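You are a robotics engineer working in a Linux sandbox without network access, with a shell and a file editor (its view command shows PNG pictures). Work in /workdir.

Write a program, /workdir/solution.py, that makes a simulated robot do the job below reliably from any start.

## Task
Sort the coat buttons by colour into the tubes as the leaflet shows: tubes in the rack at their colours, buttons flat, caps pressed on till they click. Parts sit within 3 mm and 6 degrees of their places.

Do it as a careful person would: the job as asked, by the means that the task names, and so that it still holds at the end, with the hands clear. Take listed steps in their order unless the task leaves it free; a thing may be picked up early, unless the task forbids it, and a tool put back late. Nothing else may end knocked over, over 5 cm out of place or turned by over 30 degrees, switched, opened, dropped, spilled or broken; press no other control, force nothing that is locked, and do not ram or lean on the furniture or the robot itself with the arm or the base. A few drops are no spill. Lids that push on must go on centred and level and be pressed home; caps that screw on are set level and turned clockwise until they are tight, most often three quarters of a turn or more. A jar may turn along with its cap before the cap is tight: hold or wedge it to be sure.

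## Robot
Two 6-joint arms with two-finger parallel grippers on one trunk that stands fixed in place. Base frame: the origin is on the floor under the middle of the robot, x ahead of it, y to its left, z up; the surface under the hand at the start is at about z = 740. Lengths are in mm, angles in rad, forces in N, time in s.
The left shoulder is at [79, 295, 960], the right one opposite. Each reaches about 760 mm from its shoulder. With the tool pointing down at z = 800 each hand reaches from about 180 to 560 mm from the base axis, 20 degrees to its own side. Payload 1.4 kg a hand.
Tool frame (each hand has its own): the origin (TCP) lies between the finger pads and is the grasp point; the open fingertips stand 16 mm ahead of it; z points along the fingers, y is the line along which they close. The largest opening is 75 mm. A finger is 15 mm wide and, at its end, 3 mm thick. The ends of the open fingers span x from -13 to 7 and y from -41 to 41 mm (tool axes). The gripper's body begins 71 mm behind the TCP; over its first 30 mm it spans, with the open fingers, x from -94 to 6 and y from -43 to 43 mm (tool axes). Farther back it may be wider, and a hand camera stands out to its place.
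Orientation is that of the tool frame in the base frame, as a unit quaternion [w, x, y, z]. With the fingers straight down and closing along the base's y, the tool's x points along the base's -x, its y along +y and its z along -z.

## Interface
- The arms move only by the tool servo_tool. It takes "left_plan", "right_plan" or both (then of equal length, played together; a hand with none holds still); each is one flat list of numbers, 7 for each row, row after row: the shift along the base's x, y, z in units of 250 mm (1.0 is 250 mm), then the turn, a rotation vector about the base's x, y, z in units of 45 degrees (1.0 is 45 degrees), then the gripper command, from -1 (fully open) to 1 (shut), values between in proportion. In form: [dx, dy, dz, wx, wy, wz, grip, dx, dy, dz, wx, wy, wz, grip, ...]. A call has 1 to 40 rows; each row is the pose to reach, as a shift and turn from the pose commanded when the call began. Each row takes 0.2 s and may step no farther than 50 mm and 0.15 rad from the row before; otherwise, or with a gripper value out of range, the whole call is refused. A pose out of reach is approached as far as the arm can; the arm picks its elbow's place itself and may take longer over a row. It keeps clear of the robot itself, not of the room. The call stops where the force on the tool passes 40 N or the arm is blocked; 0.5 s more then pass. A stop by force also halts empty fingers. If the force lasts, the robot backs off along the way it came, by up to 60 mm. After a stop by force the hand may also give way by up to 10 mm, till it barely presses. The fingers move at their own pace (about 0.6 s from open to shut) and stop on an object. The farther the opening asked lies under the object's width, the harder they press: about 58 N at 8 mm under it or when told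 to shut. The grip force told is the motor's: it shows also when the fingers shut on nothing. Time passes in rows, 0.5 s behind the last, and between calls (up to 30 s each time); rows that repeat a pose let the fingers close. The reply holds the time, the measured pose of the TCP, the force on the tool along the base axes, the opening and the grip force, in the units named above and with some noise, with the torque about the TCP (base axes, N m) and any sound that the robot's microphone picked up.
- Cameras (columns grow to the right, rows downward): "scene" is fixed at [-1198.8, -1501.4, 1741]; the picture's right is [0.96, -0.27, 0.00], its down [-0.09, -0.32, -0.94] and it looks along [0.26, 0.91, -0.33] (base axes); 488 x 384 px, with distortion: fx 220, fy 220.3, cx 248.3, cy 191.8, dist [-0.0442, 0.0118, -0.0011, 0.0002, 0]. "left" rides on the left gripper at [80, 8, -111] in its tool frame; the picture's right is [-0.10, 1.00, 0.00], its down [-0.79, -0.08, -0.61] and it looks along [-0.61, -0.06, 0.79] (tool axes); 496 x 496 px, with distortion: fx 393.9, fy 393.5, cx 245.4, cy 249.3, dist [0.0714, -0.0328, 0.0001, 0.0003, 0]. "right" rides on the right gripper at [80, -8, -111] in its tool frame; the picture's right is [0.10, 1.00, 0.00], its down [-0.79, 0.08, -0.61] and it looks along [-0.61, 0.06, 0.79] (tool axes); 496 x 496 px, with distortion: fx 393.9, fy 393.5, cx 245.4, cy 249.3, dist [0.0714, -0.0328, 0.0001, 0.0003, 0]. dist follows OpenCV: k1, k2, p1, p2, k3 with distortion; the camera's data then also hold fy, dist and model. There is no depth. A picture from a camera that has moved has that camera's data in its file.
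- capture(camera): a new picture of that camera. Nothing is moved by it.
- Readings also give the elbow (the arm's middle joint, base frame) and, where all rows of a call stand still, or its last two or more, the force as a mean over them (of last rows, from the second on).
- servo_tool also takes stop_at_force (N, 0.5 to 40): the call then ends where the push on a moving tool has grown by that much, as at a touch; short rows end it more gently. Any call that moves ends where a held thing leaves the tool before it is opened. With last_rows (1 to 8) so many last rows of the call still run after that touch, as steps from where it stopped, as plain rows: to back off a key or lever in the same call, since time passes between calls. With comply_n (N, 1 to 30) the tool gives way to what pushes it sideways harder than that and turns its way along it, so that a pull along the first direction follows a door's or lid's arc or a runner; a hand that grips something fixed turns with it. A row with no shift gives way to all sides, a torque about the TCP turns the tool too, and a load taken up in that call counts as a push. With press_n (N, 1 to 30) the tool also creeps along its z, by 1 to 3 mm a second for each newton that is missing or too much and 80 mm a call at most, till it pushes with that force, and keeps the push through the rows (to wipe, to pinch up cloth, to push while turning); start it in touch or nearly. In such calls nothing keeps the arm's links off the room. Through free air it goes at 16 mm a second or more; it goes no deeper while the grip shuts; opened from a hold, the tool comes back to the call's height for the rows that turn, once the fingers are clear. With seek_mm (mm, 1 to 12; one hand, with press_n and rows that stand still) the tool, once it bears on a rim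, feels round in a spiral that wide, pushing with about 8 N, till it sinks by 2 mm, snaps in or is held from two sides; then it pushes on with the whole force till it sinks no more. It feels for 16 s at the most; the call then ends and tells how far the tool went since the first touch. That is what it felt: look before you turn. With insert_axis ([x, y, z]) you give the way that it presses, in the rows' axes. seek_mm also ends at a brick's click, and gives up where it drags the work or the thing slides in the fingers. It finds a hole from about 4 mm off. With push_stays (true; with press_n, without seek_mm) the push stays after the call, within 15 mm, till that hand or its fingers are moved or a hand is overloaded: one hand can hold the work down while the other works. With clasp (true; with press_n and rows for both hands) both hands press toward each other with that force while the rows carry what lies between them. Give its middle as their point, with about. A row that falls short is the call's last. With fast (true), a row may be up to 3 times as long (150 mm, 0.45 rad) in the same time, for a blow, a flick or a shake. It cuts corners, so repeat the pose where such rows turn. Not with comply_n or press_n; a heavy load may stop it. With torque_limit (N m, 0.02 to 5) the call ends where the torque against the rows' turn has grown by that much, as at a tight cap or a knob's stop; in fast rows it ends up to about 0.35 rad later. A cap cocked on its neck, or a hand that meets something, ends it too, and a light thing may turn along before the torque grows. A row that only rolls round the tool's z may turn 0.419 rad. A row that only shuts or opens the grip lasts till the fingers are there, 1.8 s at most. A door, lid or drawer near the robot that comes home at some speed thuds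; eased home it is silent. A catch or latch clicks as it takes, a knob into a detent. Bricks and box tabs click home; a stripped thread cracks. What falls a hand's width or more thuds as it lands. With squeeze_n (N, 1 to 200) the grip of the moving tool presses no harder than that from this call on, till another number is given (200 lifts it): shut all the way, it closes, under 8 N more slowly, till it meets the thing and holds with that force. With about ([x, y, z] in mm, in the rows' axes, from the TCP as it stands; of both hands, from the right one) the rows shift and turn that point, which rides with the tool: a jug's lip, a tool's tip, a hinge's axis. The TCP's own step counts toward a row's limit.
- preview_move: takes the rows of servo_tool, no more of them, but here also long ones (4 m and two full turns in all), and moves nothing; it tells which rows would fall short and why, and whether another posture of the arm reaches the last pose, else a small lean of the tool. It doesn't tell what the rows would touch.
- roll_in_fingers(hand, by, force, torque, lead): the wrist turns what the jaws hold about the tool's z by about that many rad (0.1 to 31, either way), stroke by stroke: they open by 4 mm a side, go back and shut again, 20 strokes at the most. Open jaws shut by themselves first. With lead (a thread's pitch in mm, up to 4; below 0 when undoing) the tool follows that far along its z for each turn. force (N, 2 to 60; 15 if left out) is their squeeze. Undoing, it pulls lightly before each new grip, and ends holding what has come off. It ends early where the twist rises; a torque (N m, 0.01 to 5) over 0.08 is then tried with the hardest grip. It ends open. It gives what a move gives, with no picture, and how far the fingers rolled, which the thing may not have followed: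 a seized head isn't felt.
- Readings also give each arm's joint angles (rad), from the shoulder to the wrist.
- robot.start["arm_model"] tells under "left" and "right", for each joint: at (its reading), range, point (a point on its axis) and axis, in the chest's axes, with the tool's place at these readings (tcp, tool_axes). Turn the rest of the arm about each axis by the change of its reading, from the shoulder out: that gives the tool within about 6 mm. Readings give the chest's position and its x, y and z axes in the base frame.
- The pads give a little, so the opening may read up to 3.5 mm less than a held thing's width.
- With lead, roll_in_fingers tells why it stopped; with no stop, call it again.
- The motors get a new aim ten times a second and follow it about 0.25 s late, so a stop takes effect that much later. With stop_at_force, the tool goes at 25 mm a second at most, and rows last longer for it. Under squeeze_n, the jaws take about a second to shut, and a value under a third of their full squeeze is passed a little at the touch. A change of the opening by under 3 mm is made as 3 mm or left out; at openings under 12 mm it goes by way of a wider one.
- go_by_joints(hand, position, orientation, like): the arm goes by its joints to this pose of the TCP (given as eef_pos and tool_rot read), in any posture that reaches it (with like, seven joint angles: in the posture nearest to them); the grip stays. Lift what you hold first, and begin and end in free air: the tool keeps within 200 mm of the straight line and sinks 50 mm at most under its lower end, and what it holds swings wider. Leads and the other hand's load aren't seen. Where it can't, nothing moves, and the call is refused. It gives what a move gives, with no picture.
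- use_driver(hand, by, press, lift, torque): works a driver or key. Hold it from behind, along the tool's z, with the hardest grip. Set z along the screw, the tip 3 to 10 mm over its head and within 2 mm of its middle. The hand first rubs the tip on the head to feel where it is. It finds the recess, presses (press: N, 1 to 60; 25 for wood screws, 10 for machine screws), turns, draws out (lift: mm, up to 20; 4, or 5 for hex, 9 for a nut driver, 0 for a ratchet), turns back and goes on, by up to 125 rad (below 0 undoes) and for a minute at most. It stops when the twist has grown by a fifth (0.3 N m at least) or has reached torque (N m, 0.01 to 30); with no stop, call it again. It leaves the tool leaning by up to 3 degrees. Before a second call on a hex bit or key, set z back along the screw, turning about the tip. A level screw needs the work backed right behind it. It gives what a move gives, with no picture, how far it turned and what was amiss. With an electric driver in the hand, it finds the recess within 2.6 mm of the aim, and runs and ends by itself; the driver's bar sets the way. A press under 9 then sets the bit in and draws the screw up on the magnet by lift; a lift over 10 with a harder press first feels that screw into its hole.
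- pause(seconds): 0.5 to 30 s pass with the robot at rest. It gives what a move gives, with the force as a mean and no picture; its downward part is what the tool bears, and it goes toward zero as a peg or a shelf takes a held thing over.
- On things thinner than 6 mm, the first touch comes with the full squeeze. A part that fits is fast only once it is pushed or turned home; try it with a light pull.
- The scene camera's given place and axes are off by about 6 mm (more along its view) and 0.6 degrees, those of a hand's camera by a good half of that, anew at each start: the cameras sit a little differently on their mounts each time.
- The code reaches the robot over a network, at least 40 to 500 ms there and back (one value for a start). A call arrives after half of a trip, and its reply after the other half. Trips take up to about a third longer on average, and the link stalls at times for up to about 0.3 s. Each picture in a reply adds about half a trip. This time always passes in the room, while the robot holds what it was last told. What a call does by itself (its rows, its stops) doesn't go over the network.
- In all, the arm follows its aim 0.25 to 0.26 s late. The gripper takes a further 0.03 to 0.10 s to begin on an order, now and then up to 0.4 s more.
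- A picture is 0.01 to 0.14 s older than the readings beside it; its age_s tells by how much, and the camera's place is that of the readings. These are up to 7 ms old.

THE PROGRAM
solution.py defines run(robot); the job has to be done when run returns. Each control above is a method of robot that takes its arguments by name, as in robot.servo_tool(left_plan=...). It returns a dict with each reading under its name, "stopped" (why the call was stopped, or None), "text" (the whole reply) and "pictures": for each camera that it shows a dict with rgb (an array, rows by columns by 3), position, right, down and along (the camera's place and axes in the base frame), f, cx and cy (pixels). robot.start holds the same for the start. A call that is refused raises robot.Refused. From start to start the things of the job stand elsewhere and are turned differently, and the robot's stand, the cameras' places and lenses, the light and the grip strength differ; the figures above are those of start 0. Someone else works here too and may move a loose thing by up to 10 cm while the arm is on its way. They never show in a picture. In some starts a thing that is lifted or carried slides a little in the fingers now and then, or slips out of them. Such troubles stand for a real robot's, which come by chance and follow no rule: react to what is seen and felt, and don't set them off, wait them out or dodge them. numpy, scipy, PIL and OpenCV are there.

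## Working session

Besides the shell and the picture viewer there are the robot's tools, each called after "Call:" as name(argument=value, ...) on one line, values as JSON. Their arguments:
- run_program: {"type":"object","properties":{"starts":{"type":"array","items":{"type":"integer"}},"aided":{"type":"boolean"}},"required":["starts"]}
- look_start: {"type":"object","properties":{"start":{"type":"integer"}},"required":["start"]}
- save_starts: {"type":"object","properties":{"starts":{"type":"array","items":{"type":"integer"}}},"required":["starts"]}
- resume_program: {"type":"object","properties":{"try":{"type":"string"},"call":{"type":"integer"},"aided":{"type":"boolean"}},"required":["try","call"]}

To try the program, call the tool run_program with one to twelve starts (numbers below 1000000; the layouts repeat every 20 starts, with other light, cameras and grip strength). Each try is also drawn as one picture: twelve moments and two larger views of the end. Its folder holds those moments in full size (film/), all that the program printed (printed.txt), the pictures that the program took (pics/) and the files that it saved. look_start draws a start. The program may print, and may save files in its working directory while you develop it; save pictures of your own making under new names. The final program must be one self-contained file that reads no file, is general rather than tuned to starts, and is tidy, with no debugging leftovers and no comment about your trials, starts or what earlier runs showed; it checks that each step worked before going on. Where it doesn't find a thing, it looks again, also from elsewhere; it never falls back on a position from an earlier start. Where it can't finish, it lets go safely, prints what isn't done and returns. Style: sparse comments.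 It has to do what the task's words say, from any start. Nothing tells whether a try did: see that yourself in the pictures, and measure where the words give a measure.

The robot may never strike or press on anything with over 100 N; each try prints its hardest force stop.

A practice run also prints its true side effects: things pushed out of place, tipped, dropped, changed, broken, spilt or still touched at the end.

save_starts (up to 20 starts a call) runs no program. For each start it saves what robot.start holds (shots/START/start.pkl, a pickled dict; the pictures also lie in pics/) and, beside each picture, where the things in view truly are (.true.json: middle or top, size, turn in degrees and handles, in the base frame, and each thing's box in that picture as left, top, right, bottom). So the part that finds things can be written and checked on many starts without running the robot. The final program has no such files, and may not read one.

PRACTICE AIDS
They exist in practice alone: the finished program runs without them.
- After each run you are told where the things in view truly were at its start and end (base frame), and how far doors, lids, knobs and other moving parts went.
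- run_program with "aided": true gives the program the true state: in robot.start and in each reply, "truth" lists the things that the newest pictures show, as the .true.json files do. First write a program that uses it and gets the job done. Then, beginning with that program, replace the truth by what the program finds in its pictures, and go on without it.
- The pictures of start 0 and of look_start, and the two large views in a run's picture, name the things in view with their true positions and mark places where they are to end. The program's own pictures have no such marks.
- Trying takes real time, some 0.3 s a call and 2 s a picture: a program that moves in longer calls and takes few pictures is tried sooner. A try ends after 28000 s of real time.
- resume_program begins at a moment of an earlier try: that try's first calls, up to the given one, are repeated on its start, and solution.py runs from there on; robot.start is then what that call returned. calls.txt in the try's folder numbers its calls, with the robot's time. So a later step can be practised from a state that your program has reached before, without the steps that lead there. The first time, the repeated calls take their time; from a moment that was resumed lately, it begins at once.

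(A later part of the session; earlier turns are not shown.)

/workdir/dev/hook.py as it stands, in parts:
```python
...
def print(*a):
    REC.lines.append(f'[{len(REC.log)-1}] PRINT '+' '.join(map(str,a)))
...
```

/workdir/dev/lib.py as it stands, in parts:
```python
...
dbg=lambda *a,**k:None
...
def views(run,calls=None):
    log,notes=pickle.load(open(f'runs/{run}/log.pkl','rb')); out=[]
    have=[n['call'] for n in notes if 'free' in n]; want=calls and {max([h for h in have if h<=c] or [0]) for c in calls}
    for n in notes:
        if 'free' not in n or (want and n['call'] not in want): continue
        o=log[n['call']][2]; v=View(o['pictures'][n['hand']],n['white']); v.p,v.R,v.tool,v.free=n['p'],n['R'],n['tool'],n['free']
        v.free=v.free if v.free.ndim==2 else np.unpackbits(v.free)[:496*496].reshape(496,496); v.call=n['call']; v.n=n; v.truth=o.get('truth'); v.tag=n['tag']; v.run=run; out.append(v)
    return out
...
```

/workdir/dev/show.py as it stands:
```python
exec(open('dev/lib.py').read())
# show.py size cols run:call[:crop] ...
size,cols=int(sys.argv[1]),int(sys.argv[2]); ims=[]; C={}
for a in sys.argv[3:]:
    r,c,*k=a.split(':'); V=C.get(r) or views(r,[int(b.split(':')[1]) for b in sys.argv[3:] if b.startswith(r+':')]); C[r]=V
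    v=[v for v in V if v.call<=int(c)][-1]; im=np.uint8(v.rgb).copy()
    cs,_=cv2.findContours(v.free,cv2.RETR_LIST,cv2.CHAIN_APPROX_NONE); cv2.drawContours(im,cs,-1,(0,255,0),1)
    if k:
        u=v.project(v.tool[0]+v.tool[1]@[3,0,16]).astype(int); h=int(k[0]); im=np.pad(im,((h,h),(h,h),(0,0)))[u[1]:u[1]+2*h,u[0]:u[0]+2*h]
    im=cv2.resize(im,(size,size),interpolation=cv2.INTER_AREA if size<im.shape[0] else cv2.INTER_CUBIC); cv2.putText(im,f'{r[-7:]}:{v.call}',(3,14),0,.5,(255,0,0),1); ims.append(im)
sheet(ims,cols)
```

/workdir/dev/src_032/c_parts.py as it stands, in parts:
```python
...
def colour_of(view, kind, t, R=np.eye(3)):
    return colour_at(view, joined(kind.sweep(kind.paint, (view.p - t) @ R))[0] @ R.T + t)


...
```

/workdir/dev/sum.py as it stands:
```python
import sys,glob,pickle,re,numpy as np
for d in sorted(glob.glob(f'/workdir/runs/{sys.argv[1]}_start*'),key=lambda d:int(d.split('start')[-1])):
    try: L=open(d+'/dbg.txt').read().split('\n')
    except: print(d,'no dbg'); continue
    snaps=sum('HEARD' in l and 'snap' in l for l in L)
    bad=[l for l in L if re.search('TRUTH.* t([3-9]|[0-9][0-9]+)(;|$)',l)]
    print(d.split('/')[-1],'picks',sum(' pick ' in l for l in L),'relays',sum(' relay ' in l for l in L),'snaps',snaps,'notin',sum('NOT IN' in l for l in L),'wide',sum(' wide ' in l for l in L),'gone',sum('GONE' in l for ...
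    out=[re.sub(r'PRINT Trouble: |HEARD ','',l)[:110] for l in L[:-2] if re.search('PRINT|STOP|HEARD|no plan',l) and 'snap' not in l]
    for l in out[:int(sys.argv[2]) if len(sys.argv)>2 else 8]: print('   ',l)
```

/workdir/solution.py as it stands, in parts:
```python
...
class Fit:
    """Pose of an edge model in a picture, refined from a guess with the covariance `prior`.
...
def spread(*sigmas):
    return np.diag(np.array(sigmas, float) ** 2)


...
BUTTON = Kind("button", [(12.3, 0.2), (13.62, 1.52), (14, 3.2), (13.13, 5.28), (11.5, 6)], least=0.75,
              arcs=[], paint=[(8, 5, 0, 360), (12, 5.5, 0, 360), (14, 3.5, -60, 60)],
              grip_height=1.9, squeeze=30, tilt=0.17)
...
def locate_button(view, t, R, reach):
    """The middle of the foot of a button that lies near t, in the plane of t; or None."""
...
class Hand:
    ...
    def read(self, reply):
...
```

Call:
run_program(starts=[38,33,39,45,52,56], aided=true)

```text
start 38: the program ran to its end; ended at 1849 s after 1630 calls; force stops 0; side effects: none; picture: runs/033_start38/film.png
truly, at the start (base frame, mm): tube rack middle [485.0, -85.0, 752.0], turned -139.0 degrees; blue-banded tube middle [497.0, -357.0, 763.0], turned -112.0 degrees; coat button middle [426.0, 220.0, 747.0], turned -38.0 degrees; coat button middle [511.0, 162.0, 747.0], turned -89.0 degrees; yellow-banded tube middle [364.0, -303.0, 763.0], turned -112.0 degrees; coat button middle [395.0, 165.0, 747.0], turned -51.0 degrees; pink-banded tube middle [564.0, -384.0, 763.0], turned -112.0 degrees; coat button middle [372.0, 224.0, 747.0], turned -37.0 degrees; coat button middle [452.0, 165.0, 747.0], turned -47.0 degrees; coat button middle [535.0, 104.0, 747.0], turned -49.0 degrees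; cream-banded tube middle [430.0, -330.0, 763.0], turned -112.0 degrees; tube cap middle [404.0, -396.0, 751.0], turned -112.0 degrees; tube cap middle [537.0, -450.0, 751.0], turned -112.0 degrees; tube cap middle [337.0, -369.0, 751.0], turned -112.0 degrees; tube cap middle [470.0, -423.0, 751.0], turned -112.0 degrees; tube tray middle [450.0, -377.0, 746.0], turned -112.0 degrees
truly, at the end (base frame, mm): tube rack middle [486.0, -85.0, 752.0], turned -139.0 degrees; blue-banded tube middle [566.0, -25.0, 771.0], turned -78.0 degrees; coat button middle [565.0, -26.0, 771.0], turned -145.0 degrees; coat button middle [566.0, -25.0, 759.0], turned -117.0 degrees; yellow-banded tube middle [515.0, -69.0, 771.0], turned -85.0 degrees; coat button middle [514.0, -68.0, 765.0], turned -85.0 degrees; coat button middle [514.0, -70.0, 771.0], turned -22.0 degrees; cream-banded tube middle [415.0, -155.0, 771.0], turned -82.0 degrees; coat button middle [415.0, -155.0, 765.0], turned -112.0 degrees; coat button middle [415.0, -155.0, 759.0], turned -116.0 degrees; tube cap middle [566.0, -25.0, 788.0], turned -66.0 degrees; tube cap middle [515.0, -69.0, 788.0], turned -66.0 degrees; tube cap middle [415.0, -155.0, 788.0], turned -73.0 degrees; coat button tray middle [463.0, 162.0, 746.0], turned -93.0 degrees; tube tray middle [450.0, -377.0, 746.0], turned -112.0 degrees

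start 33: the program ran to its end; ended at 1282 s after 1296 calls; force stops 0; side effects: none; picture: runs/033_start33/film.png
truly, at the start (base frame, mm): tube rack middle [445.0, -32.0, 752.0], turned 139.0 degrees; blue-banded tube middle [450.0, -328.0, 763.0], turned -115.0 degrees; coat button middle [372.0, 297.0, 747.0], turned -49.0 degrees; coat button middle [446.0, 224.0, 747.0], turned -100.0 degrees; coat button middle [292.0, 203.0, 747.0], turned -101.0 degrees; yellow-banded tube middle [319.0, -267.0, 763.0], turned -115.0 degrees; coat button middle [490.0, 273.0, 747.0], turned -58.0 degrees; coat button middle [332.0, 249.0, 747.0], turned -62.0 degrees; coat button middle [407.0, 174.0, 747.0], turned -21.0 degrees; pink-banded tube middle [515.0, -358.0, 763.0], turned -115.0 degrees; coat button middle [388.0, 238.0, 747.0], turned -58.0 degrees; coat button middle [459.0, 164.0, 747.0], turned -59.0 degrees; cream-banded tube middle [385.0, -297.0, 763.0], turned -115.0 degrees; coat button middle [433.0, 285.0, 747.0], turned -82.0 degrees; coat button middle [349.0, 186.0, 747.0], turned -103.0 degrees; coat button tray middle [389.0, 237.0, 746.0], turned -104.0 degrees
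truly, at the end (base frame, mm): tube rack middle [445.0, -33.0, 752.0], turned 139.0 degrees; blue-banded tube middle [517.0, -102.0, 771.0], turned -87.0 degrees; coat button middle [517.0, -103.0, 771.0], turned -143.0 degrees; yellow-banded tube middle [467.0, -59.0, 771.0], turned -92.0 degrees; coat button middle [467.0, -59.0, 759.0], turned -97.0 degrees; coat button middle [466.0, -60.0, 765.0], turned -92.0 degrees; coat button middle [393.0, 193.0, 747.0], turned -22.0 degrees; pink-banded tube middle [416.0, -16.0, 771.0], turned -69.0 degrees; coat button middle [415.0, -16.0, 765.0], turned -92.0 degrees; cream-banded tube middle [367.0, 27.0, 771.0], turned -69.0 degrees; tube cap middle [517.0, -102.0, 788.0], turned -79.0 degrees; tube cap middle [467.0, -59.0, 788.0], turned -68.0 degrees; tube cap middle [289.0, -331.0, 751.0], turned -115.0 degrees; tube cap middle [367.0, 28.0, 788.0], turned -53.0 degrees; coat button tray middle [390.0, 236.0, 746.0], turned -104.0 degrees; tube tray middle [402.0, -345.0, 746.0], turned -115.0 degrees

start 39: the program ran to its end; ended at 1664 s after 1137 calls; force stops 0; side effects: none; picture: runs/033_start39/film.png
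truly, at the start (base frame, mm): tube rack middle [459.0, -75.0, 752.0], turned -95.0 degrees; blue-banded tube middle [447.0, -343.0, 763.0], turned -106.0 degrees; coat button middle [356.0, 250.0, 747.0], turned -36.0 degrees; coat button middle [443.0, 196.0, 747.0], turned -87.0 degrees; yellow-banded tube middle [308.0, -302.0, 763.0], turned -106.0 degrees; coat button middle [476.0, 253.0, 747.0], turned -45.0 degrees; pink-banded tube middle [516.0, -363.0, 763.0], turned -106.0 degrees; coat button middle [302.0, 252.0, 747.0], turned -34.0 degrees; coat button middle [384.0, 196.0, 747.0], turned -45.0 degrees; cream-banded tube middle [377.0, -322.0, 763.0], turned -106.0 degrees; coat button middle [418.0, 252.0, 747.0], turned -69.0 degrees; tube cap middle [358.0, -391.0, 751.0], turned -106.0 degrees; tube cap middle [496.0, -431.0, 751.0], turned -106.0 degrees; tube cap middle [289.0, -371.0, 751.0], turned -106.0 degrees; tube cap middle [427.0, -411.0, 751.0], turned -106.0 degrees; tube tray middle [402.0, -367.0, 746.0], turned -106.0 degrees
truly, at the end (base frame, mm): tube rack middle [459.0, -76.0, 752.0], turned -95.0 degrees; blue-banded tube middle [474.0, 22.0, 771.0], turned -63.0 degrees; coat button middle [475.0, 21.0, 765.0], turned -107.0 degrees; coat button middle [474.0, 23.0, 759.0], turned -82.0 degrees; yellow-banded tube middle [468.0, -44.0, 771.0], turned -74.0 degrees; coat button middle [467.0, -45.0, 765.0], turned -78.0 degrees; coat button middle [469.0, -43.0, 771.0], turned -27.0 degrees; pink-banded tube middle [462.0, -110.0, 771.0], turned -72.0 degrees; coat button middle [462.0, -109.0, 771.0], turned -67.0 degrees; coat button middle [461.0, -109.0, 765.0], turned -69.0 degrees; cream-banded tube middle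 [457.0, -175.0, 771.0], turned -84.0 degrees; coat button middle [457.0, -173.0, 759.0], turned -151.0 degrees; coat button middle [457.0, -174.0, 765.0], turned -128.0 degrees; tube cap middle [474.0, 22.0, 788.0], turned -50.0 degrees; tube cap middle [468.0, -44.0, 788.0], turned -56.0 degrees; tube cap middle [462.0, -110.0, 788.0], turned -62.0 degrees

start 45: the program ran to its end; ended at 1389 s after 1057 calls; force stops 0; side effects: none; picture: runs/033_start45/film.png
truly, at the start (base frame, mm): tube rack middle [437.0, 3.0, 752.0], turned -81.0 degrees; blue-banded tube middle [393.0, -263.0, 763.0], turned -107.0 degrees; coat button middle [339.0, 329.0, 747.0], turned -29.0 degrees; coat button middle [432.0, 286.0, 747.0], turned -80.0 degrees; coat button middle [294.0, 214.0, 747.0], turned -81.0 degrees; coat button middle [457.0, 346.0, 747.0], turned -38.0 degrees; coat button middle [317.0, 271.0, 747.0], turned -42.0 degrees; coat button middle [412.0, 225.0, 747.0], turned -2.0 degrees; pink-banded tube middle [461.0, -284.0, 763.0], turned -107.0 degrees; coat button middle [373.0, 279.0, 747.0], turned -38.0 degrees; coat button middle [465.0, 233.0, 747.0], turned -40.0 degrees; cream-banded tube middle [324.0, -241.0, 763.0], turned -107.0 degrees; coat button middle [400.0, 338.0, 747.0], turned -62.0 degrees; coat button middle [353.0, 217.0, 747.0], turned -83.0 degrees; tube cap middle [303.0, -309.0, 751.0], turned -107.0 degrees; tube cap middle [440.0, -352.0, 751.0], turned -107.0 degrees
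truly, at the end (base frame, mm): tube rack middle [437.0, 2.0, 752.0], turned -81.0 degrees; blue-banded tube middle [427.0, 101.0, 771.0], turned -67.0 degrees; coat button middle [428.0, 102.0, 765.0], turned -65.0 degrees; yellow-banded tube middle [438.0, 37.0, 771.0], turned -139.0 degrees; coat button middle [437.0, 35.0, 765.0], turned -77.0 degrees; pink-banded tube middle [448.0, -29.0, 771.0], turned -75.0 degrees; coat button middle [447.0, -30.0, 765.0], turned -125.0 degrees; cream-banded tube middle [458.0, -94.0, 771.0], turned -93.0 degrees; coat button middle [457.0, -95.0, 765.0], turned -128.0 degrees; coat button middle [457.0, -94.0, 759.0], turned -180.0 degrees; tube cap middle [427.0, 101.0, 788.0], turned -94.0 degrees; tube cap middle [438.0, 37.0, 788.0], turned -58.0 degrees; tube cap middle [448.0, -29.0, 788.0], turned -76.0 degrees; tube cap middle [458.0, -94.0, 788.0], turned -75.0 degrees; coat button tray middle [375.0, 278.0, 746.0], turned -84.0 degrees; tube tray middle [347.0, -286.0, 746.0], turned -107.0 degrees

start 52: the program ran to its end; ended at 1301 s after 1273 calls; force stops 0; side effects: none; picture: runs/033_start52/film.png
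truly, at the start (base frame, mm): tube rack middle [469.0, -7.0, 752.0], turned 167.0 degrees; blue-banded tube middle [457.0, -265.0, 763.0], turned -88.0 degrees; coat button middle [405.0, 265.0, 747.0], turned -40.0 degrees; coat button middle [489.0, 205.0, 747.0], turned -91.0 degrees; yellow-banded tube middle [313.0, -270.0, 763.0], turned -88.0 degrees; coat button middle [458.0, 149.0, 747.0], turned -12.0 degrees; pink-banded tube middle [529.0, -263.0, 763.0], turned -88.0 degrees; coat button middle [351.0, 271.0, 747.0], turned -38.0 degrees; coat button middle [430.0, 210.0, 747.0], turned -49.0 degrees; coat button middle [511.0, 147.0, 747.0], turned -50.0 degrees; cream-banded tube middle [385.0, -268.0, 763.0], turned -88.0 degrees; coat button middle [467.0, 263.0, 747.0], turned -73.0 degrees; tube cap middle [387.0, -339.0, 751.0], turned -88.0 degrees; tube cap middle [531.0, -334.0, 751.0], turned -88.0 degrees; tube cap middle [315.0, -341.0, 751.0], turned -88.0 degrees; tube cap middle [459.0, -336.0, 751.0], turned -88.0 degrees
truly, at the end (base frame, mm): tube rack middle [469.0, -7.0, 752.0], turned 167.0 degrees; blue-banded tube middle [565.0, -35.0, 771.0], turned -64.0 degrees; coat button middle [564.0, -35.0, 771.0], turned -108.0 degrees; yellow-banded tube middle [500.0, -20.0, 771.0], turned -57.0 degrees; coat button middle [500.0, -21.0, 765.0], turned -67.0 degrees; coat button middle [500.0, -19.0, 759.0], turned -52.0 degrees; pink-banded tube middle [435.0, -6.0, 771.0], turned -56.0 degrees; coat button middle [435.0, -7.0, 765.0], turned -72.0 degrees; cream-banded tube middle [372.0, 9.0, 771.0], turned -49.0 degrees; coat button middle [371.0, 10.0, 759.0], turned -110.0 degrees; coat button middle [372.0, 9.0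, 765.0], turned -105.0 degrees; tube cap middle [565.0, -35.0, 788.0], turned -52.0 degrees; tube cap middle [500.0, -20.0, 788.0], turned -51.0 degrees; tube cap middle [435.0, -6.0, 788.0], turned -40.0 degrees; tube cap middle [372.0, 9.0, 788.0], turned -37.0 degrees; coat button tray middle [433.0, 209.0, 746.0], turned -95.0 degrees

start 56: the program ran to its end; ended at 1155 s after 1153 calls; force stops 0; side effects: none; picture: runs/033_start56/film.png
truly, at the start (base frame, mm): tube rack middle [408.0, 93.0, 752.0], turned -89.0 degrees; blue-banded tube middle [418.0, -136.0, 763.0], turned -86.0 degrees; coat button middle [341.0, 439.0, 747.0], turned -37.0 degrees; coat button middle [427.0, 383.0, 747.0], turned -88.0 degrees; yellow-banded tube middle [274.0, -145.0, 763.0], turned -86.0 degrees; coat button middle [460.0, 439.0, 747.0], turned -46.0 degrees; coat button middle [311.0, 384.0, 747.0], turned -50.0 degrees; coat button middle [399.0, 325.0, 747.0], turned -10.0 degrees; pink-banded tube middle [490.0, -131.0, 763.0], turned -86.0 degrees; coat button middle [368.0, 385.0, 747.0], turned -46.0 degrees; coat button middle [452.0, 326.0, 747.0], turned -48.0 degrees; cream-banded tube middle [346.0, -140.0, 763.0], turned -86.0 degrees; coat button middle [403.0, 439.0, 747.0], turned -70.0 degrees; coat button middle [340.0, 326.0, 747.0], turned -91.0 degrees; tube cap middle [351.0, -211.0, 751.0], turned -86.0 degrees; tube cap middle [494.0, -202.0, 751.0], turned -86.0 degrees
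truly, at the end (base frame, mm): tube rack middle [408.0, 93.0, 752.0], turned -89.0 degrees; blue-banded tube middle [412.0, 192.0, 771.0], turned -21.0 degrees; yellow-banded tube middle [414.0, 126.0, 771.0], turned -46.0 degrees; pink-banded tube middle [414.0, 60.0, 771.0], turned -61.0 degrees; coat button middle [413.0, 59.0, 765.0], turned -90.0 degrees; cream-banded tube middle [416.0, -5.0, 771.0], turned -77.0 degrees; coat button middle [416.0, -6.0, 765.0], turned -132.0 degrees; tube cap middle [412.0, 192.0, 788.0], turned -14.0 degrees; tube cap middle [414.0, 126.0, 788.0], turned -49.0 degrees; tube cap middle [414.0, 60.0, 788.0], turned -96.0 degrees; tube cap middle [416.0, -5.0, 788.0], turned -61.0 degrees; coat button tray middle [370.0, 384.0, 746.0], turned -92.0 degrees; tube tray middle [384.0, -174.0, 746.0], turned -86.0 degrees; leaflet middle [647.0, 153.0, 873.0], turned -90.0 degrees
```

```bash
cd /workdir; python3 dev/sum.py 033 14; for s in 38 33 39 45 52 56; do echo $s $(grep -c "lies x" runs/033_start$s/dbg.txt) $(grep -c "pick .* button" runs/033_start$s/dbg.txt); done; grep -h "lies x" runs/033_start*/dbg.txt | awk '{printf "%s/%s/%s ", $4,$6,$8}'
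```

```text
033_start33 picks 25 relays 3 snaps 3 notin 8 wide 3 gone 2 tilted 0 [1296] PRINT Not done: the pink tube has 2 of its 3 buttons; the pink cap has not clicked
    [701] STOP stopped in row 5 (left hand): the held thing left the tool; the commanded pose is now the measured 
    [705] the yellow button slipped out of the fingers
    [758] the fingers did not get hold of the yellow button
    [774] no plan yellow button [703.5  68.7 745.2]
    [983] no loose pink button is to be seen within reach
    [987] no loose pink button is to be seen within reach
    [991] no loose pink button is to be seen within reach
    [995] no loose pink button is to be seen within reach
    [1000] no loose pink button is to be seen within reach
    [1290] no loose pink button is to be seen within reach
    [1294] no loose pink button is to be seen within reach
033_start38 picks 23 relays 1 snaps 4 notin 22 wide 3 gone 1 tilted 0 [1630] PRINT Done.
    [671] the blue button does not go into its place
    [1124] STOP stopped in row 1 (left hand): the held thing left the tool; the commanded pose is now the measured
    [1126] the fingers did not get hold of the pink button
033_start39 picks 21 relays 1 snaps 4 notin 5 wide 3 gone 1 tilted 0 [1137] PRINT Done.
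033_start45 picks 20 relays 1 snaps 4 notin 4 wide 4 gone 0 tilted 2 [1057] PRINT Done.
    [697] STOP stopped in row 1 (left hand): the held thing left the tool; the commanded pose is now the measured 
033_start52 picks 21 relays 2 snaps 4 notin 10 wide 3 gone 0 tilted 0 [1273] PRINT Done.
033_start56 picks 22 relays 2 snaps 4 notin 2 wide 3 gone 1 tilted 0 [1153] PRINT Done.
38 16 15
33 13 17
39 14 12
45 12 11
52 14 13
56 12 11
-5.0/-1.7/1.5 -2.6/-1.3/1.4 -3.6/-2.0/1.1 -4.8/-0.9/1.4 -3.4/-0.9/1.1 -0.0/-1.8/1.5 0.1/-1.6/1.8 -0.5/-0.4/2.6 0.1/-1.6/1.7 -2.9/-1.3/1.5 -2.6/-0.7/2.2 -3.7/-1.4/1.8 -4.1/-0.6/2.6 0.8/-1.2/2.4 -2.6/-1.3/1.0 -3.0/-0.3/2.9 -2.7/-0.5/1.7 -4.2/-0.0/1.0 -3.9/-0.1/1.7 -0.8/-0.5/2.4 -3.6/0.4/2.0 -1.3/-1.0/1.7 -0.3/0.5/3.5 -1.2/-0.5/2.2 -1.0/-0.5/2.3 -1.3/-0.3/2.3 -3.8/-0.5/1.2 -2.9/-1.0/1.3 -1.1/-0.3/2.4 -2.3/-1.0/1.7 -2.8/-0.7/1.9 -2.6/-0.9/1.8 -0.7/-0.9/2.1 -1.8/-0.1/2.5 -2.5/-0.3/2.1 -0.0/-1.2/2.1 -6.5/0.4/0.9 -2.4/-0.0/2.2 -2.2/1.1/3.2 -0.4/0.0/3.0 -3.0/-1.2/2.0 -6.0/-1.6/1.6 -2.3/-1.6/1.1 -3.6/-0.8/2.4 -3.1/0.1/3.2 -4.1/-1.1/2.1 -3.3/-1.5/1.4 -2.6/-0.4/2.5 -5.6/0.1/2.9 -1.9/0.1/2.8 0.6/-0.8/2.6 -4.9/-0.4/1.6 -3.5/-0.0/2.4 -3.7/0.1/1.9 -2.9/0.2/2.3 -2.5/0.1/2.2 -3.8/-1.7/1.3 -0.7/-1.3/1.8 -2.3/-0.3/2.9 -1.1/-0.6/2.2 0.0/-1.3/2.0 -2.5/-0.5/1.7 -1.0/-0.6/2.2 -2.0/-0.9/1.9 0.8/-0.5/2.9 -1.7/-1.0/1.8 -1.4/-1.2/1.7 -5.3/-0.5/2.7 -4.7/-1.4/1.8 -3.2/-1.9/1.3 -4.1/-1.2/2.0 -3.7/-0.9/2.2 -3.3/-0.0/3.2 -3.2/0.7/3.9 -4.2/-1.5/1.7 -3.1/0.1/3.3 -3.2/-1.0/2.2 -3.1/-0.0/3.2 -3.7/-0.6/2.6 -3.4/-0.8/1.9 -2.0/-0.8/2.1 
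```

```bash
cd /workdir && sed -n '/^\[6[7-9][0-9]\]/,/^\[1000\]/p' runs/033_start33/dbg.txt | grep -vE "sink|aim off|held \[|rack n|lies|down n|floor" | cut -c1-230 | head -90
```

```text
[671]   count 2 [-0.6 38.7] attempt 0
[671]   TRUTH tube 465 -59 771 t0; button 466 -59 759 t0; button 466 -60 765 t0
[673] pick yellow button left pitch 21 swing 0.0
[676]   see yellow button yellow [ 0.1 -4.8  0.0] z 743.7
[680]   see yellow button yellow [-1.3  0.1  0.0] z 743.7
[691]   see yellow button yellow [ 2.3 -0.4  0.0] z 740.8
[699]   grip miss [ 0.4 -0.3  0.7] width 26.6
[701] STOP stopped in row 5 (left hand): the held thing left the tool; the commanded pose is now the measured one
[701] OUT []
[701] SLIP at [405.6 170.6 849.6]
[705]   count 3 [48.8  0.8] attempt 1
[705]   TRUTH tube 465 -59 771 t0; button 466 -59 759 t0; button 466 -60 765 t0
[705] PRINT Trouble: the yellow button slipped out of the fingers
[707] pick cream button left pitch 21 swing 0.0
[710]   see cream button cream [-1.4 -2.9  0.0] z 743.8
[712] pick cream button left pitch 21 swing 0.0
[716]   see cream button cream [-2.4 -2.5  0.0] z 743.7
[731] loose crb3 351 185, crb4 439 283, pib4 325 310, pib3 392 236, pib0 459 164, yeb5 468 165, yeb2 704 69, blb1 721 115
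[733] pick yellow button left pitch 21 swing 0.0
[736]   see yellow button yellow [ 2.4 -3.5 -0.0] z 743.7
[740]   see yellow button yellow [-0.6  0.3 -0.0] z 743.7
[751]   see yellow button yellow [ 7.0 -2.3  0.0] z 740.0
[756]   grip miss [ 1.8 -0.3  0.4] width 0.0
[758] PRINT Trouble: the fingers did not get hold of the yellow button
[760] pick yellow button left pitch 21 swing 0.6
[765]   holes 0.09
[765]   see yellow button GONE
[774] relay inf None
[774] no plan yellow button [703.5  68.7 745.2]
[798] loose crb5 351 185, crb6 440 283, pib5 324 310, pib5 391 236, pib0 459 164, blb1 721 114, yeb6 452 168, yeb1 702 80, pib1 694 54, yeb1 707 94, blb1 730 134
[800] pick yellow button left pitch 21 swing 0.0
[803]   see yellow button yellow [ 1.7 -2.4 -0.0] z 744.0
[806]   see yellow button yellow [ 0.6 -1.8  0.0] z 744.0
[817]   see yellow button yellow [ 4.8 -0.9 -0.0] z 740.1
[822]   grip miss [-0.1  0.0 -0.2] width 26.6
[841]   NOT IN
[852]   NOT IN
[869]   count 3 [-0.7 69.8] attempt 0
[869]   TRUTH tube 466 -59 771 t0; button 466 -59 759 t0; button 466 -61 765 t0; button 467 -60 771 t0
[871] pick pink button left pitch 7 swing 0.0
[874]   see pink button pink [-1.5 -1.2  0.0] z 743.8
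[878]   see pink button pink [-0.9 -0.7  0.0] z 743.8
[887]   see pink button pink [1.6 0.8 0.0] z 741.0
[891]   grip miss [-0.0  0.1 -0.4] width 26.6
[897]   holes 0.18
[900]   holes 0.19
[910]   NOT IN
[934]   count 1 [ 0.0 58.4] attempt 0
[934]   TRUTH tube 416 -16 771 t0; button 417 -16 759 t0
[936] pick pink button left pitch 7 swing 0.0
[939]   see pink button pink [-0.6 -1.3  0.0] z 744.2
[943]   see pink button pink [-0.2 -0.1  0.0] z 744.2
[953]   see pink button pink [ 1.9 -0.3  0.0] z 740.7
[957]   grip miss [ 0.3 -0.3  0.3] width 26.6
[963]   holes 0.19
[979]   count 2 [50.0 72.8] attempt 0
[979]   TRUTH tube 416 -16 771 t0; button 417 -16 759 t0; button 415 -16 765 t0
[983] loose crb2 353 185, crb2 438 283, pib0 459 164, blb0 721 114, yeb0 702 80, pib0 694 54, yeb0 707 94, blb0 730 134, yeb2 394 194
[983] loose crb2 353 185, crb2 438 283, pib0 459 164, blb0 721 114, yeb0 702 80, pib0 694 54, yeb0 707 94, blb0 730 134, yeb2 394 194
[983] PRINT Trouble: no loose pink button is to be seen within reach
[987] loose crb2 353 185, crb2 440 283, pib0 459 164, blb0 721 114, yeb0 702 80, pib0 694 54, yeb0 707 94, blb0 730 134, yeb2 396 193
[987] loose crb2 353 185, crb2 440 283, pib0 459 164, blb0 721 114, yeb0 702 80, pib0 694 54, yeb0 707 94, blb0 730 134, yeb2 396 193
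[987] PRINT Trouble: no loose pink button is to be seen within reach
[991] loose crb2 353 185, crb2 439 283, pib0 459 164, blb0 721 114, yeb0 702 80, pib0 694 54, yeb0 707 94, blb0 730 134, yeb2 397 193
[991] loose crb2 353 185, crb2 439 283, pib0 459 164, blb0 721 114, yeb0 702 80, pib0 694 54, yeb0 707 94, blb0 730 134, yeb2 397 193
[991] PRINT Trouble: no loose pink button is to be seen within reach
[995] loose crb2 353 185, crb2 440 283, pib0 459 164, blb0 721 114, yeb0 702 80, pib0 694 54, yeb0 707 94, blb0 730 134, yeb2 398 192
[995] loose crb2 353 185, crb2 440 283, pib0 459 164, blb0 721 114, yeb0 702 80, pib0 694 54, yeb0 707 94, blb0 730 134, yeb2 398 192
[995] PRINT Trouble: no loose pink button is to be seen within reach
[1000] loose crb2 353 184, crb2 438 282, pib0 459 164, blb0 721 114, yeb0 702 80, pib0 694 54, yeb0 707 94, blb0 730 134, yeb2 396 192
```

```bash
cd /workdir && sed -n '/^\[6[7-9][0-9]\]/,/^\[72[0-9]\]/p' runs/033_start45/dbg.txt | cut -c1-230 | head -40; grep TRUTH runs/033_start45/dbg.txt | cut -c1-200 | tail -8
```

```text
[671]   grip miss [-1.9  0.2 -0.1] width 26.6
[672]   lies x -3.7 z 0.1 clearance 1.9
[677]   held [-0.1 -0.4  0.0]
[677]   aim off [-3.7  0.5 19.9]
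[680]   held [0.3 0.0 0.0]
[680]   aim off [-0.8  0.3  9.1]
[697] STOP stopped in row 1 (left hand): the held thing left the tool; the commanded pose is now the measured one
[697] OUT []
[697] SLIP at [457.9 -84.4 797.7]
[702]   count 1 [ 0.0 31.4] attempt 1
[702]   TRUTH tube 457 -94 771 t0; button 456 -93 759 t180
[704] pick cream button left pitch 23 swing 0.0
[707]   see cream button cream [-0.8  0.9  0.0] z 743.7
[711]   see cream button cream [-0.1 -0.6  0.0] z 743.7
[718]     sink 6.2 3.9 2.3 1.4 1.2 1.0 | xy [ 0.9 -0.1] worst [0.0 0.0] N 4.3
[718]   floor 1.0
[719]   see cream button cream [-1.9 -0.9  0.0] z 744.7
[724]   grip miss [-1.2  0.6  0.4] width 26.6
[400]   TRUTH tube 437 36 771 t0; button 437 35 759 t0
[449]   TRUTH tube 437 36 771 t0; button 436 35 765 t0; button 438 35 759 t0
[497]   TRUTH tube 437 36 771 t0; button 436 35 765 t0; button 438 35 759 t0; button 436 36 771 t0
[545]   TRUTH tube 447 -29 771 t0; button 447 -31 759 t0
[605]   TRUTH tube 447 -29 771 t0; button 447 -30 765 t0; button 447 -31 759 t0
[650]   TRUTH tube 448 -30 771 t0; button 447 -30 765 t0; button 448 -30 771 t0; button 447 -31 759 t0
[702]   TRUTH tube 457 -94 771 t0; button 456 -93 759 t180
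[783]   TRUTH tube 457 -95 771 t0; button 456 -95 765 t0; button 457 -94 759 t180
```

```bash
cd /workdir && python3 - <<'EOF'
import pickle,numpy as np
log,notes=pickle.load(open('/workdir/runs/033_start33/log.pkl','rb'))
print([n['call'] for n in notes if n['tag']=='view' and 670<n['call']<990])
last=None
for i,(name,kw,o) in enumerate(log):
    if 670<i<985 and o.get('truth') and 'pictures' in o and o['pictures']:
        B=[(k,[int(c) for c in t['centre']],int(t['yaw']),t['tilt']) for k,t in enumerate(o['truth']) if 'coat button'==t['name'] and 130<t['centre'][1]<215 and t['centre'][0]>370]
        B=[b[1:] for b in B]
        if B!=last: print(i,B)
        last=B
EOF
python3 dev/show.py 400 4 033_start33:676 033_start33:716 033_start33:736 033_start33:765 033_start33:803 033_start33:823 033_start33:869 033_start33:983
```

```text
[671, 676, 680, 691, 700, 705, 710, 716, 719, 721, 723, 725, 727, 729, 731, 736, 740, 751, 765, 768, 770, 772, 774, 776, 778, 780, 782, 784, 786, 788, 790, 792, 794, 796, 798, 803, 806, 817, 823, 829, 832, 841, 852, 866, 869, 874, 878, 887, 892, 897, 900, 910, 930, 934, 939, 943, 953, 958, 963, 966, 976, 979, 981, 983, 985, 987, 989]
671 []
676 [([407, 173, 747], -21, 0), ([459, 163, 747], -59, 0)]
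705 []
710 [([463, 168, 753], -121, 180), ([460, 164, 747], -59, 0)]
731 []
736 [([463, 168, 753], -121, 180), ([460, 164, 747], -59, 0)]
765 [([446, 171, 753], 160, 180), ([458, 168, 747], -57, 0)]
788 []
790 [([446, 171, 753], 160, 180), ([458, 168, 747], -57, 0)]
794 []
796 [([446, 171, 753], 160, 180), ([458, 168, 747], -57, 0)]
798 [([458, 168, 747], -57, 0)]
803 [([446, 171, 753], 160, 180), ([458, 168, 747], -57, 0)]
823 [([446, 171, 753], 157, 180), ([457, 166, 747], -57, 0)]
829 []
874 [([393, 193, 747], -22, 0)]
897 []
939 [([393, 193, 747], -22, 0)]
963 []
981 [([393, 193, 747], -22, 0)]
```

View /workdir/dev/m0.png

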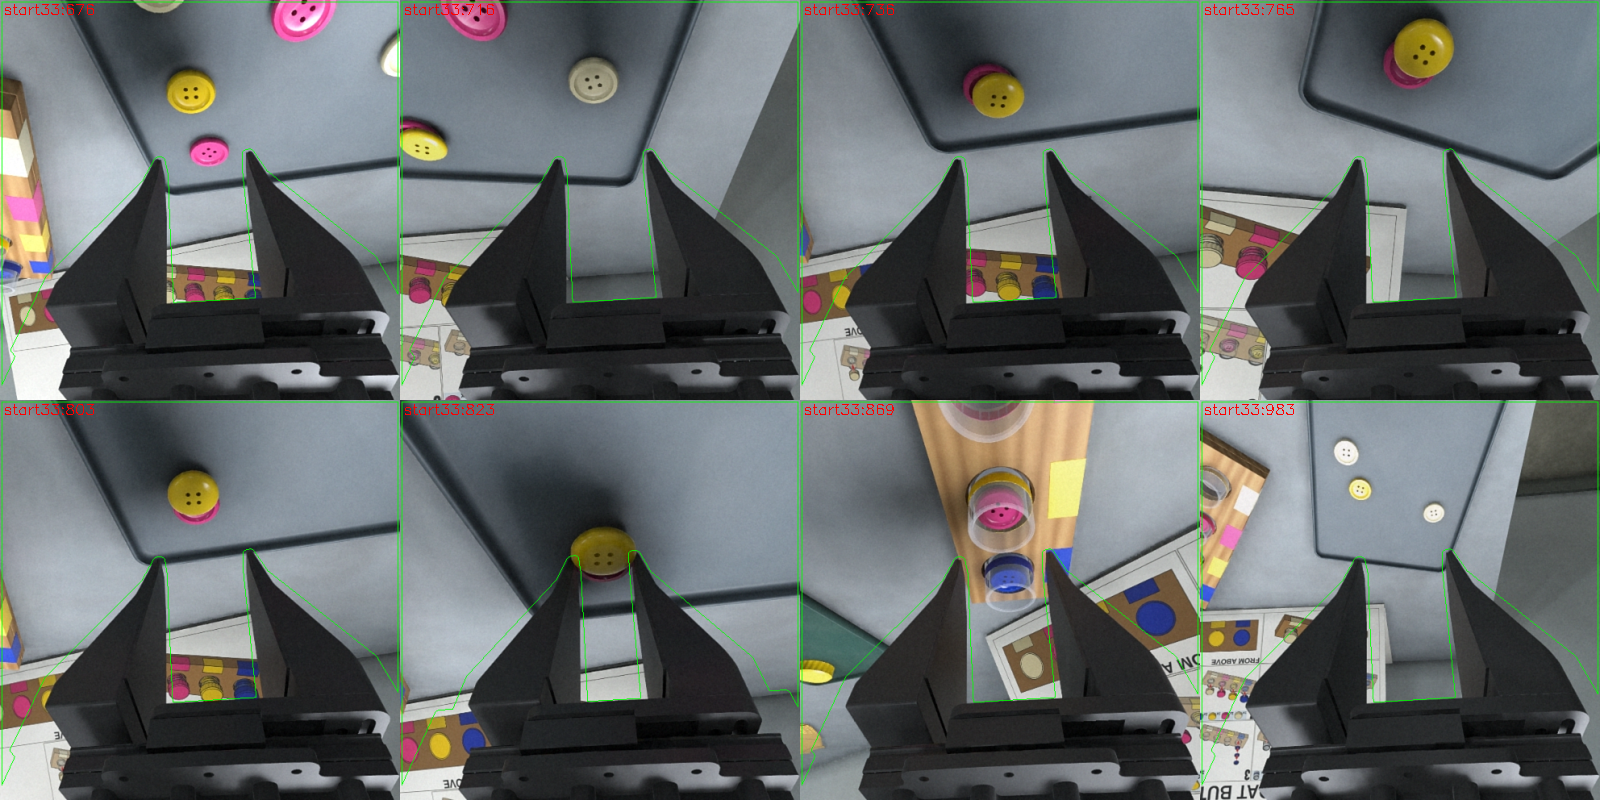

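```bash
cd /workdir && cat dev/lib.py | head -60; cat > dev/t60.py <<'EOF'
import sys,glob,pickle,re,numpy as np
sys.path.insert(0,'/workdir/dev'); sys.path.insert(0,'/workdir')
from lib import *
import solution as S
S.dbg=lambda *a,**k:None
np.set_printoptions(suppress=True,precision=2,linewidth=200)
rows=[]
for d in sorted(glob.glob('/workdir/runs/033_start*')):
    run=d.split('/')[-1]
    L=open(d+'/dbg.txt').read().split('\n')
    calls=[]
    for a,b in zip(L,L[1:]):
        m=re.match(r'\[(\d+)\]   see \w+ button (\w+) .* z ([\d.]+)',b)
        if m and ('floor' in a): calls.append((int(m[1]),float(m[3]),m[2]))
    V=views(run,[c for c,_,_ in calls])
    for (c,z,col),v in zip(calls,V if isinstance(V,list) else [V[c] for c,_,_ in calls]):
        p,R=v.tool; t=p+R@[3,0,16]; t[2]=z
        t=S.locate_button(v,t,np.eye(3),(20,20))
        if t is None: continue
        ray=(v.p-t)/(v.p[2]-t[2]); out=[]
        for dz in (-3,0,3,6,9):
            f=S.Fit(v,S.BUTTON.edges,t+ray*dz,np.eye(3),S.spread(.3,.3,.05,.01,.01,.01),1.7,faint=.55); out.append(f.share)
        P=S.spread(.3,.3,.05,.01,.01,.01); P[:3,:3]+=np.outer(ray,ray)*16
        f=S.Fit(v,S.BUTTON.edges,t+ray*3,np.eye(3),P,3.5,faint=.55)
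        print(run[4:],c,col,np.array(out),f'{f.t[2]-z:.1f} {f.share:.2f}')
EOF
python3 dev/t60.py 2>&1 | tail -90
```

```text
import pickle,glob,sys,os
os.chdir('/workdir')
exec(''.join(open(f).read() for f in ['src/a_geom.py','src/b_view.py']+sorted(glob.glob('src/c_*.py'))+['src/d_hand.py','src/e_job.py']))
dbg=lambda *a,**k:None
np.set_printoptions(suppress=True,precision=2,linewidth=200)
def views(run,calls=None):
    log,notes=pickle.load(open(f'runs/{run}/log.pkl','rb')); out=[]
    have=[n['call'] for n in notes if 'free' in n]; want=calls and {max([h for h in have if h<=c] or [0]) for c in calls}
    for n in notes:
        if 'free' not in n or (want and n['call'] not in want): continue
        o=log[n['call']][2]; v=View(o['pictures'][n['hand']],n['white']); v.p,v.R,v.tool,v.free=n['p'],n['R'],n['tool'],n['free']
        v.free=v.free if v.free.ndim==2 else np.unpackbits(v.free)[:496*496].reshape(496,496); v.call=n['call']; v.n=n; v.truth=o.get('truth'); v.tag=n['tag']; v.run=run; out.append(v)
    return out
def crop(v,pt,half,scale,marks=(),gain=1.0):
    c=v.project(pt) if len(pt)==3 else np.array(pt,float)
    M=np.array([[scale,0,(half-c[0])*scale],[0,scale,(half-c[1])*scale]],float); n=int(2*half*scale)
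    im=np.uint8(np.clip(cv2.warpAffine(v.rgb*gain,M,(n,n),flags=cv2.INTER_CUBIC),0,255))
    for uv,col in marks:
        for q in np.atleast_2d(uv)@M[:,:2].T+M[:,2]: cv2.circle(im,(int(round(q[0])),int(round(q[1]))),1,col,-1)
    return im[::-1,::-1].copy() if False else im
def sheet(ims,cols,out='dev/m0.png'):
    h=max(i.shape[0] for i in ims); w=max(i.shape[1] for i in ims)
    ims=[np.pad(i,((0,h-i.shape[0]),(0,w-i.shape[1]),(0,0))) for i in ims]+[np.zeros((h,w,3),np.uint8)]*(-len(ims)%cols)
    cv2.imwrite(out,np.vstack([np.hstack(ims[i:i+cols]) for i in range(0,len(ims),cols)])[...,::-1])
def plots(groups,W=1500,H=230,out='dev/m0.png'):
    ims=[]
    for g in groups:
        im=np.full((H,W,3),255,np.uint8); lo,hi=min(np.min(a) for a in g),max(np.max(a) for a in g)
        for a,c in zip(g,[(255,0,0),(0,0,255),(0,150,0),(0,0,0)]):
            P=np.c_[np.linspace(40,W-5,len(a)),H-8-(np.array(a)-lo)/(hi-lo+1e-9)*(H-16)].astype(np.int32); cv2.polylines(im,[P],False,c,1,cv2.LINE_AA)
            for q in P: cv2.circle(im,tuple(map(int,q)),2,c,-1)
        cv2.putText(im,'%.0f'%hi,(0,14),0,.45,(0,0,0)); cv2.putText(im,'%.0f'%lo,(0,H-4),0,.45,(0,0,0)); ims.append(im)
    sheet(ims,1,out)
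start33 237 blue [0.81 0.92 0.62 0.29 0.06] -0.3 0.94
start33 278 blue [0.47 0.8  0.57 0.19 0.24] 1.1 0.70
start33 327 blue [0.77 0.93 0.52 0.36 0.1 ] -1.0 0.96
start33 368 blue [0.47 0.74 0.54 0.37 0.23] 0.9 0.60
start33 453 blue [0.48 0.54 0.51 0.5  0.26] 2.0 0.62
start33 550 yellow [0.48 0.99 0.5  0.37 0.09] 0.9 0.99
start33 622 yellow [0.57 0.94 0.53 0.36 0.2 ] 1.0 0.97
start33 691 yellow [0.53 0.32 0.52 0.42 0.18] 3.1 0.50
start33 751 yellow [0.34 0.28 0.22 0.29 0.28] 3.1 0.21
start33 817 yellow [0.28 0.41 0.34 0.37 0.6 ] -0.0 0.41
start33 887 pink [0.61 0.93 0.78 0.36 0.01] 1.3 0.97
start33 953 pink [0.48 0.82 0.92 0.38 0.06] 1.9 0.97
start33 1021 cream [0.49 0.89 0.93 0.39 0.02] 1.8 0.97
start33 1085 cream [0.54 0.92 0.72 0.34 0.  ] 1.5 0.91
start38 239 blue [0.46 0.72 0.42 0.13 0.32] 0.3 0.69
start38 347 blue [0.77 0.93 0.57 0.3  0.14] -0.4 0.93
start38 390 blue [0.53 0.87 0.46 0.38 0.28] 0.3 0.87
start38 479 blue [0.46 0.51 0.43 0.2  0.12] 0.9 0.54
start38 713 blue [0.54 0.91 0.36 0.11 0.2 ] 0.2 0.90
start38 782 yellow [0.59 0.34 0.19 0.21 0.17] -3.2 0.61
start38 844 yellow [0.76 0.38 0.41 0.49 0.23] -2.9 0.73
start38 909 yellow [0.41 0.27 0.31 0.38 0.23] -4.2 0.58
start38 964 pink [0.46 0.26 0.48 0.51 0.23] 3.9 0.53
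start38 1031 pink [0.47 0.36 0.37 0.24 0.21] -3.0 0.48
start38 1121 pink [0.44 0.3  0.38 0.36 0.17] -3.7 0.49
start38 1162 pink [0.52 0.29 0.29 0.57 0.46] 2.7 0.28
start38 1294 cream [0.47 0.96 0.49 0.   0.02] 0.4 0.96
start38 1358 cream [0.42 0.3  0.27 0.32 0.34] -2.4 0.41
start39 250 blue [0.46 0.6  0.6  0.38 0.24] 1.6 0.67
start39 293 blue [0.48 0.91 0.62 0.06 0.07] 0.5 0.92
start39 346 blue [0.58 0.86 0.49 0.47 0.19] 1.7 0.76
start39 431 yellow [0.42 0.97 0.57 0.   0.11] 0.6 0.94
start39 488 yellow [0.44 0.93 0.46 0.36 0.2 ] 1.2 0.96
start39 552 yellow [0.47 0.97 0.49 0.2  0.13] 0.7 0.94
start39 610 pink [0.68 0.34 0.37 0.22 0.18] -4.3 0.73
start39 664 pink [0.59 0.67 0.31 0.23 0.21] -0.1 0.66
start39 731 pink [0.71 0.5  0.44 0.27 0.21] -3.7 0.71
start39 791 cream [0.49 0.88 0.94 0.36 0.  ] 1.8 0.97
start39 830 cream [0.46 0.78 1.   0.44 0.14] 2.5 1.00
start39 879 cream [0.46 0.94 0.62 0.26 0.02] 1.2 0.94
start45 233 blue [0.79 0.94 0.44 0.01 0.01] -0.6 0.99
start45 283 blue [0.72 0.87 0.53 0.3  0.11] 1.1 0.78
start45 328 blue [0.82 0.88 0.49 0.26 0.14] -0.1 0.89
start45 372 yellow [0.47 0.79 0.87 0.38 0.  ] 2.1 0.90
start45 421 yellow [0.54 0.93 0.84 0.38 0.  ] 1.7 0.92
start45 466 yellow [0.49 0.91 0.82 0.4  0.  ] 1.9 0.92
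start45 515 pink [0.4  0.9  0.84 0.32 0.  ] 1.6 0.92
start45 562 pink [0.4  0.66 0.79 0.39 0.09] 2.2 0.87
start45 621 pink [0.5  0.88 0.58 0.3  0.02] 1.2 0.88
start45 667 cream [0.42 0.74 0.23 0.01 0.14] 0.0 0.78
start45 719 cream [0.54 0.83 0.37 0.22 0.3 ] -0.3 0.83
start52 249 blue [0.44 0.5  0.43 0.37 0.27] 2.2 0.53
start52 376 blue [0.71 0.92 0.67 0.36 0.17] -0.0 0.87
start52 421 blue [0.34 0.93 0.39 0.04 0.09] 0.1 0.93
start52 479 blue [0.74 0.92 0.61 0.13 0.1 ] 0.1 0.92
start52 524 blue [0.44 0.96 0.41 0.18 0.08] 0.8 0.93
start52 582 yellow [0.57 0.47 0.34 0.38 0.31] -0.1 0.48
start52 632 yellow [0.59 0.56 0.37 0.26 0.28] 0.9 0.56
start52 681 yellow [0.63 0.46 0.27 0.07 0.17] -0.2 0.41
start52 726 pink [0.43 0.84 0.7  0.4  0.17] 1.6 0.84
start52 789 pink [0.34 0.71 0.77 0.39 0.09] 2.4 0.78
start52 869 pink [0.37 0.69 0.84 0.4  0.07] 2.0 0.90
start52 940 cream [0.5  0.67 0.84 0.36 0.03] 2.2 0.86
start52 994 cream [0.4  0.72 0.96 0.39 0.06] 2.3 0.97
start56 349 blue [0.77 0.94 0.52 0.28 0.08] -0.1 0.97
start56 392 blue [0.84 0.77 0.52 0.34 0.11] -1.5 0.97
start56 438 blue [0.7  0.92 0.52 0.5  0.24] -0.2 0.89
start56 492 yellow [0.48 0.99 0.97 0.39 0.  ] 1.7 1.00
start56 542 yellow [0.52 0.93 0.74 0.34 0.  ] 1.6 0.88
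start56 596 yellow [0.56 0.99 0.73 0.4  0.07] 1.3 0.97
start56 641 pink [0.48 0.99 0.71 0.41 0.02] 1.2 0.99
start56 683 pink [0.51 0.97 0.82 0.36 0.01] 1.6 0.94
start56 733 pink [0.48 0.98 0.92 0.39 0.01] 1.5 0.99
start56 786 cream [0.5  0.98 0.78 0.21 0.  ] 0.9 0.97
start56 836 cream [0.5  0.99 0.63 0.27 0.  ] 1.0 0.98
```

```bash
cd /workdir && cat > dev/t61.py <<'EOF'
import sys,glob
sys.path.insert(0,'/workdir/dev')
from lib import *
from collections import Counter
C=Counter()
for d in sorted(glob.glob('/workdir/runs/033_start*')+glob.glob('/workdir/runs/028_start*')):
    run=d.split('/')[-1]
    log,notes=pickle.load(open(f'runs/{run}/log.pkl','rb'))
    calls=[n['call'] for n in notes if n['tag']=='aim' and n['kind']=='button']
    for v in views(run,calls):
        if not v.n['held']: continue
        kind,col,t,Rh=v.n['held']; p,R=v.tool
        t=locate_button(v,p+R@t,R@Rh,(9,1))
        seen='noholes' if t is None else colour_of(v,BUTTON,t,R@Rh)
        C[col,seen]+=1
        if seen not in (col,'noholes'): print(run,v.call,col,seen)
print(C)
EOF
python3 dev/t61.py | tail -40; sed -n '/^\[4[7-9][0-9]\]/,/^\[671\]/p' runs/033_start38/dbg.txt | grep -E "pick|sink|aim off|NOT|lies|held|tube" | cut -c1-170 | head -70
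```

```text
033_start33 829 yellow pink
033_start33 832 yellow pink
033_start33 841 yellow pink
033_start33 852 yellow pink
033_start33 866 yellow pink
Counter({('blue', 'blue'): 143, ('pink', 'pink'): 125, ('yellow', 'yellow'): 111, ('cream', 'cream'): 88, ('yellow', 'pink'): 5, ('cream', 'noholes'): 4, ('yellow', 'noholes'): 2})
[478]     sink 7.3 4.0 2.6 -0.9 -1.8 -2.1 -2.1 -2.5 -2.7 -2.9 -3.0 -2.9 | xy [ 2.4 -0.2] worst [2.4 0.7] N 4.4
[482]   lies x -4.2 z -0.0 clearance 1.0
[487]   held [0.3 0.0 0.0]
[487]   aim off [-0.5  1.9 28.9]
[491]   held [0.5 0.3 0.0]
[491]   aim off [ 1.8 -0.0  6.9]
[521]     sink 6.9 5.7 2.6 3.2 0.8 1.1 1.2 1.2 0.7 3.0 0.8 1.0 0.5 0.4 0.6 0.2 1.6 1.3 1.4 1.1 0.8 3.1 2.1 1.9 1.7 0.4 0.3 0.1 -0.1 -0.1 | xy [ 2.5 -0.9] worst [2.5 0.9] 
[523]   held [-1.6  0.0  0.0]
[523]   aim off [ 1.2 -1.5  0.3]
[523]   NOT IN
[547]     sink 9.4 2.2 1.0 1.6 1.4 0.9 1.0 0.7 0.7 2.2 1.7 0.2 0.1 -0.1 -0.2 -0.7 -0.9 -0.9 -1.0 -0.8 -0.5 -0.9 -1.1 -1.6 | xy [ 1.0 -0.1] worst [2.2 1.2] N 4.2
[549]   held [-1.6 -0.0  0.0]
[549]   aim off [ 1.5 -0.0  0.5]
[549]   NOT IN
[580]     sink 7.9 3.9 1.0 1.2 2.4 2.6 1.9 1.0 0.6 1.0 0.9 0.8 2.6 1.9 1.5 0.1 0.2 0.4 4.3 2.5 1.5 1.0 0.5 0.6 0.1 2.2 0.6 0.7 0.7 6.5 | xy [ 2.4 -0.1] worst [1.6 0.2] N 
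[582]   held [-1.6  0.0  0.0]
[582]   aim off [ 1.2 -0.6  5.9]
[582]   NOT IN
[601]     sink 5.9 5.0 0.2 1.5 -0.0 -0.1 -0.0 -0.2 0.3 0.4 -0.4 -0.7 -0.5 -0.0 -1.0 -0.6 -1.1 -1.7 -1.2 -1.4 | xy [1.5 0.3] worst [1.8 1.0] N 4.0
[603]   held [-1.3  0.1  0.0]
[603]   aim off [ 2.1  1.0 -0.0]
[603]   NOT IN
[617]     sink 6.6 1.5 1.2 -0.3 0.2 -0.2 -0.3 -0.3 -0.9 -0.5 -1.1 -1.0 -1.2 -1.2 | xy [ 1.4 -0.1] worst [1.8 0.6] N 3.9
[619]   held [-1.3  0.1  0.0]
[619]   aim off [ 2.4  1.4 -0.0]
[619]   NOT IN
[635]     sink 8.8 0.4 2.3 1.1 -0.3 -0.2 -0.3 -0.7 -0.5 -0.8 -0.4 -1.0 -0.9 -1.0 -1.2 -1.2 | xy [1.1 0.3] worst [7.3 0.7] N 4.0
[637]   held [-1.3  0.1  0.0]
[637]   aim off [2.9 1.0 0.2]
[637]   NOT IN
[668]     sink 7.2 1.6 0.9 3.2 0.8 0.9 0.5 0.4 0.4 0.9 -0.0 0.4 4.9 4.4 1.0 2.7 3.0 1.9 0.3 1.6 1.5 1.0 1.3 2.5 0.4 0.7 0.6 -0.1 0.6 1.3 | xy [ 0.6 -0.0] worst [2.8 1.2] 
[670]   held [-1.4  0.0  0.0]
[670]   aim off [ 1.5 -0.8  0.2]
[670]   NOT IN
```

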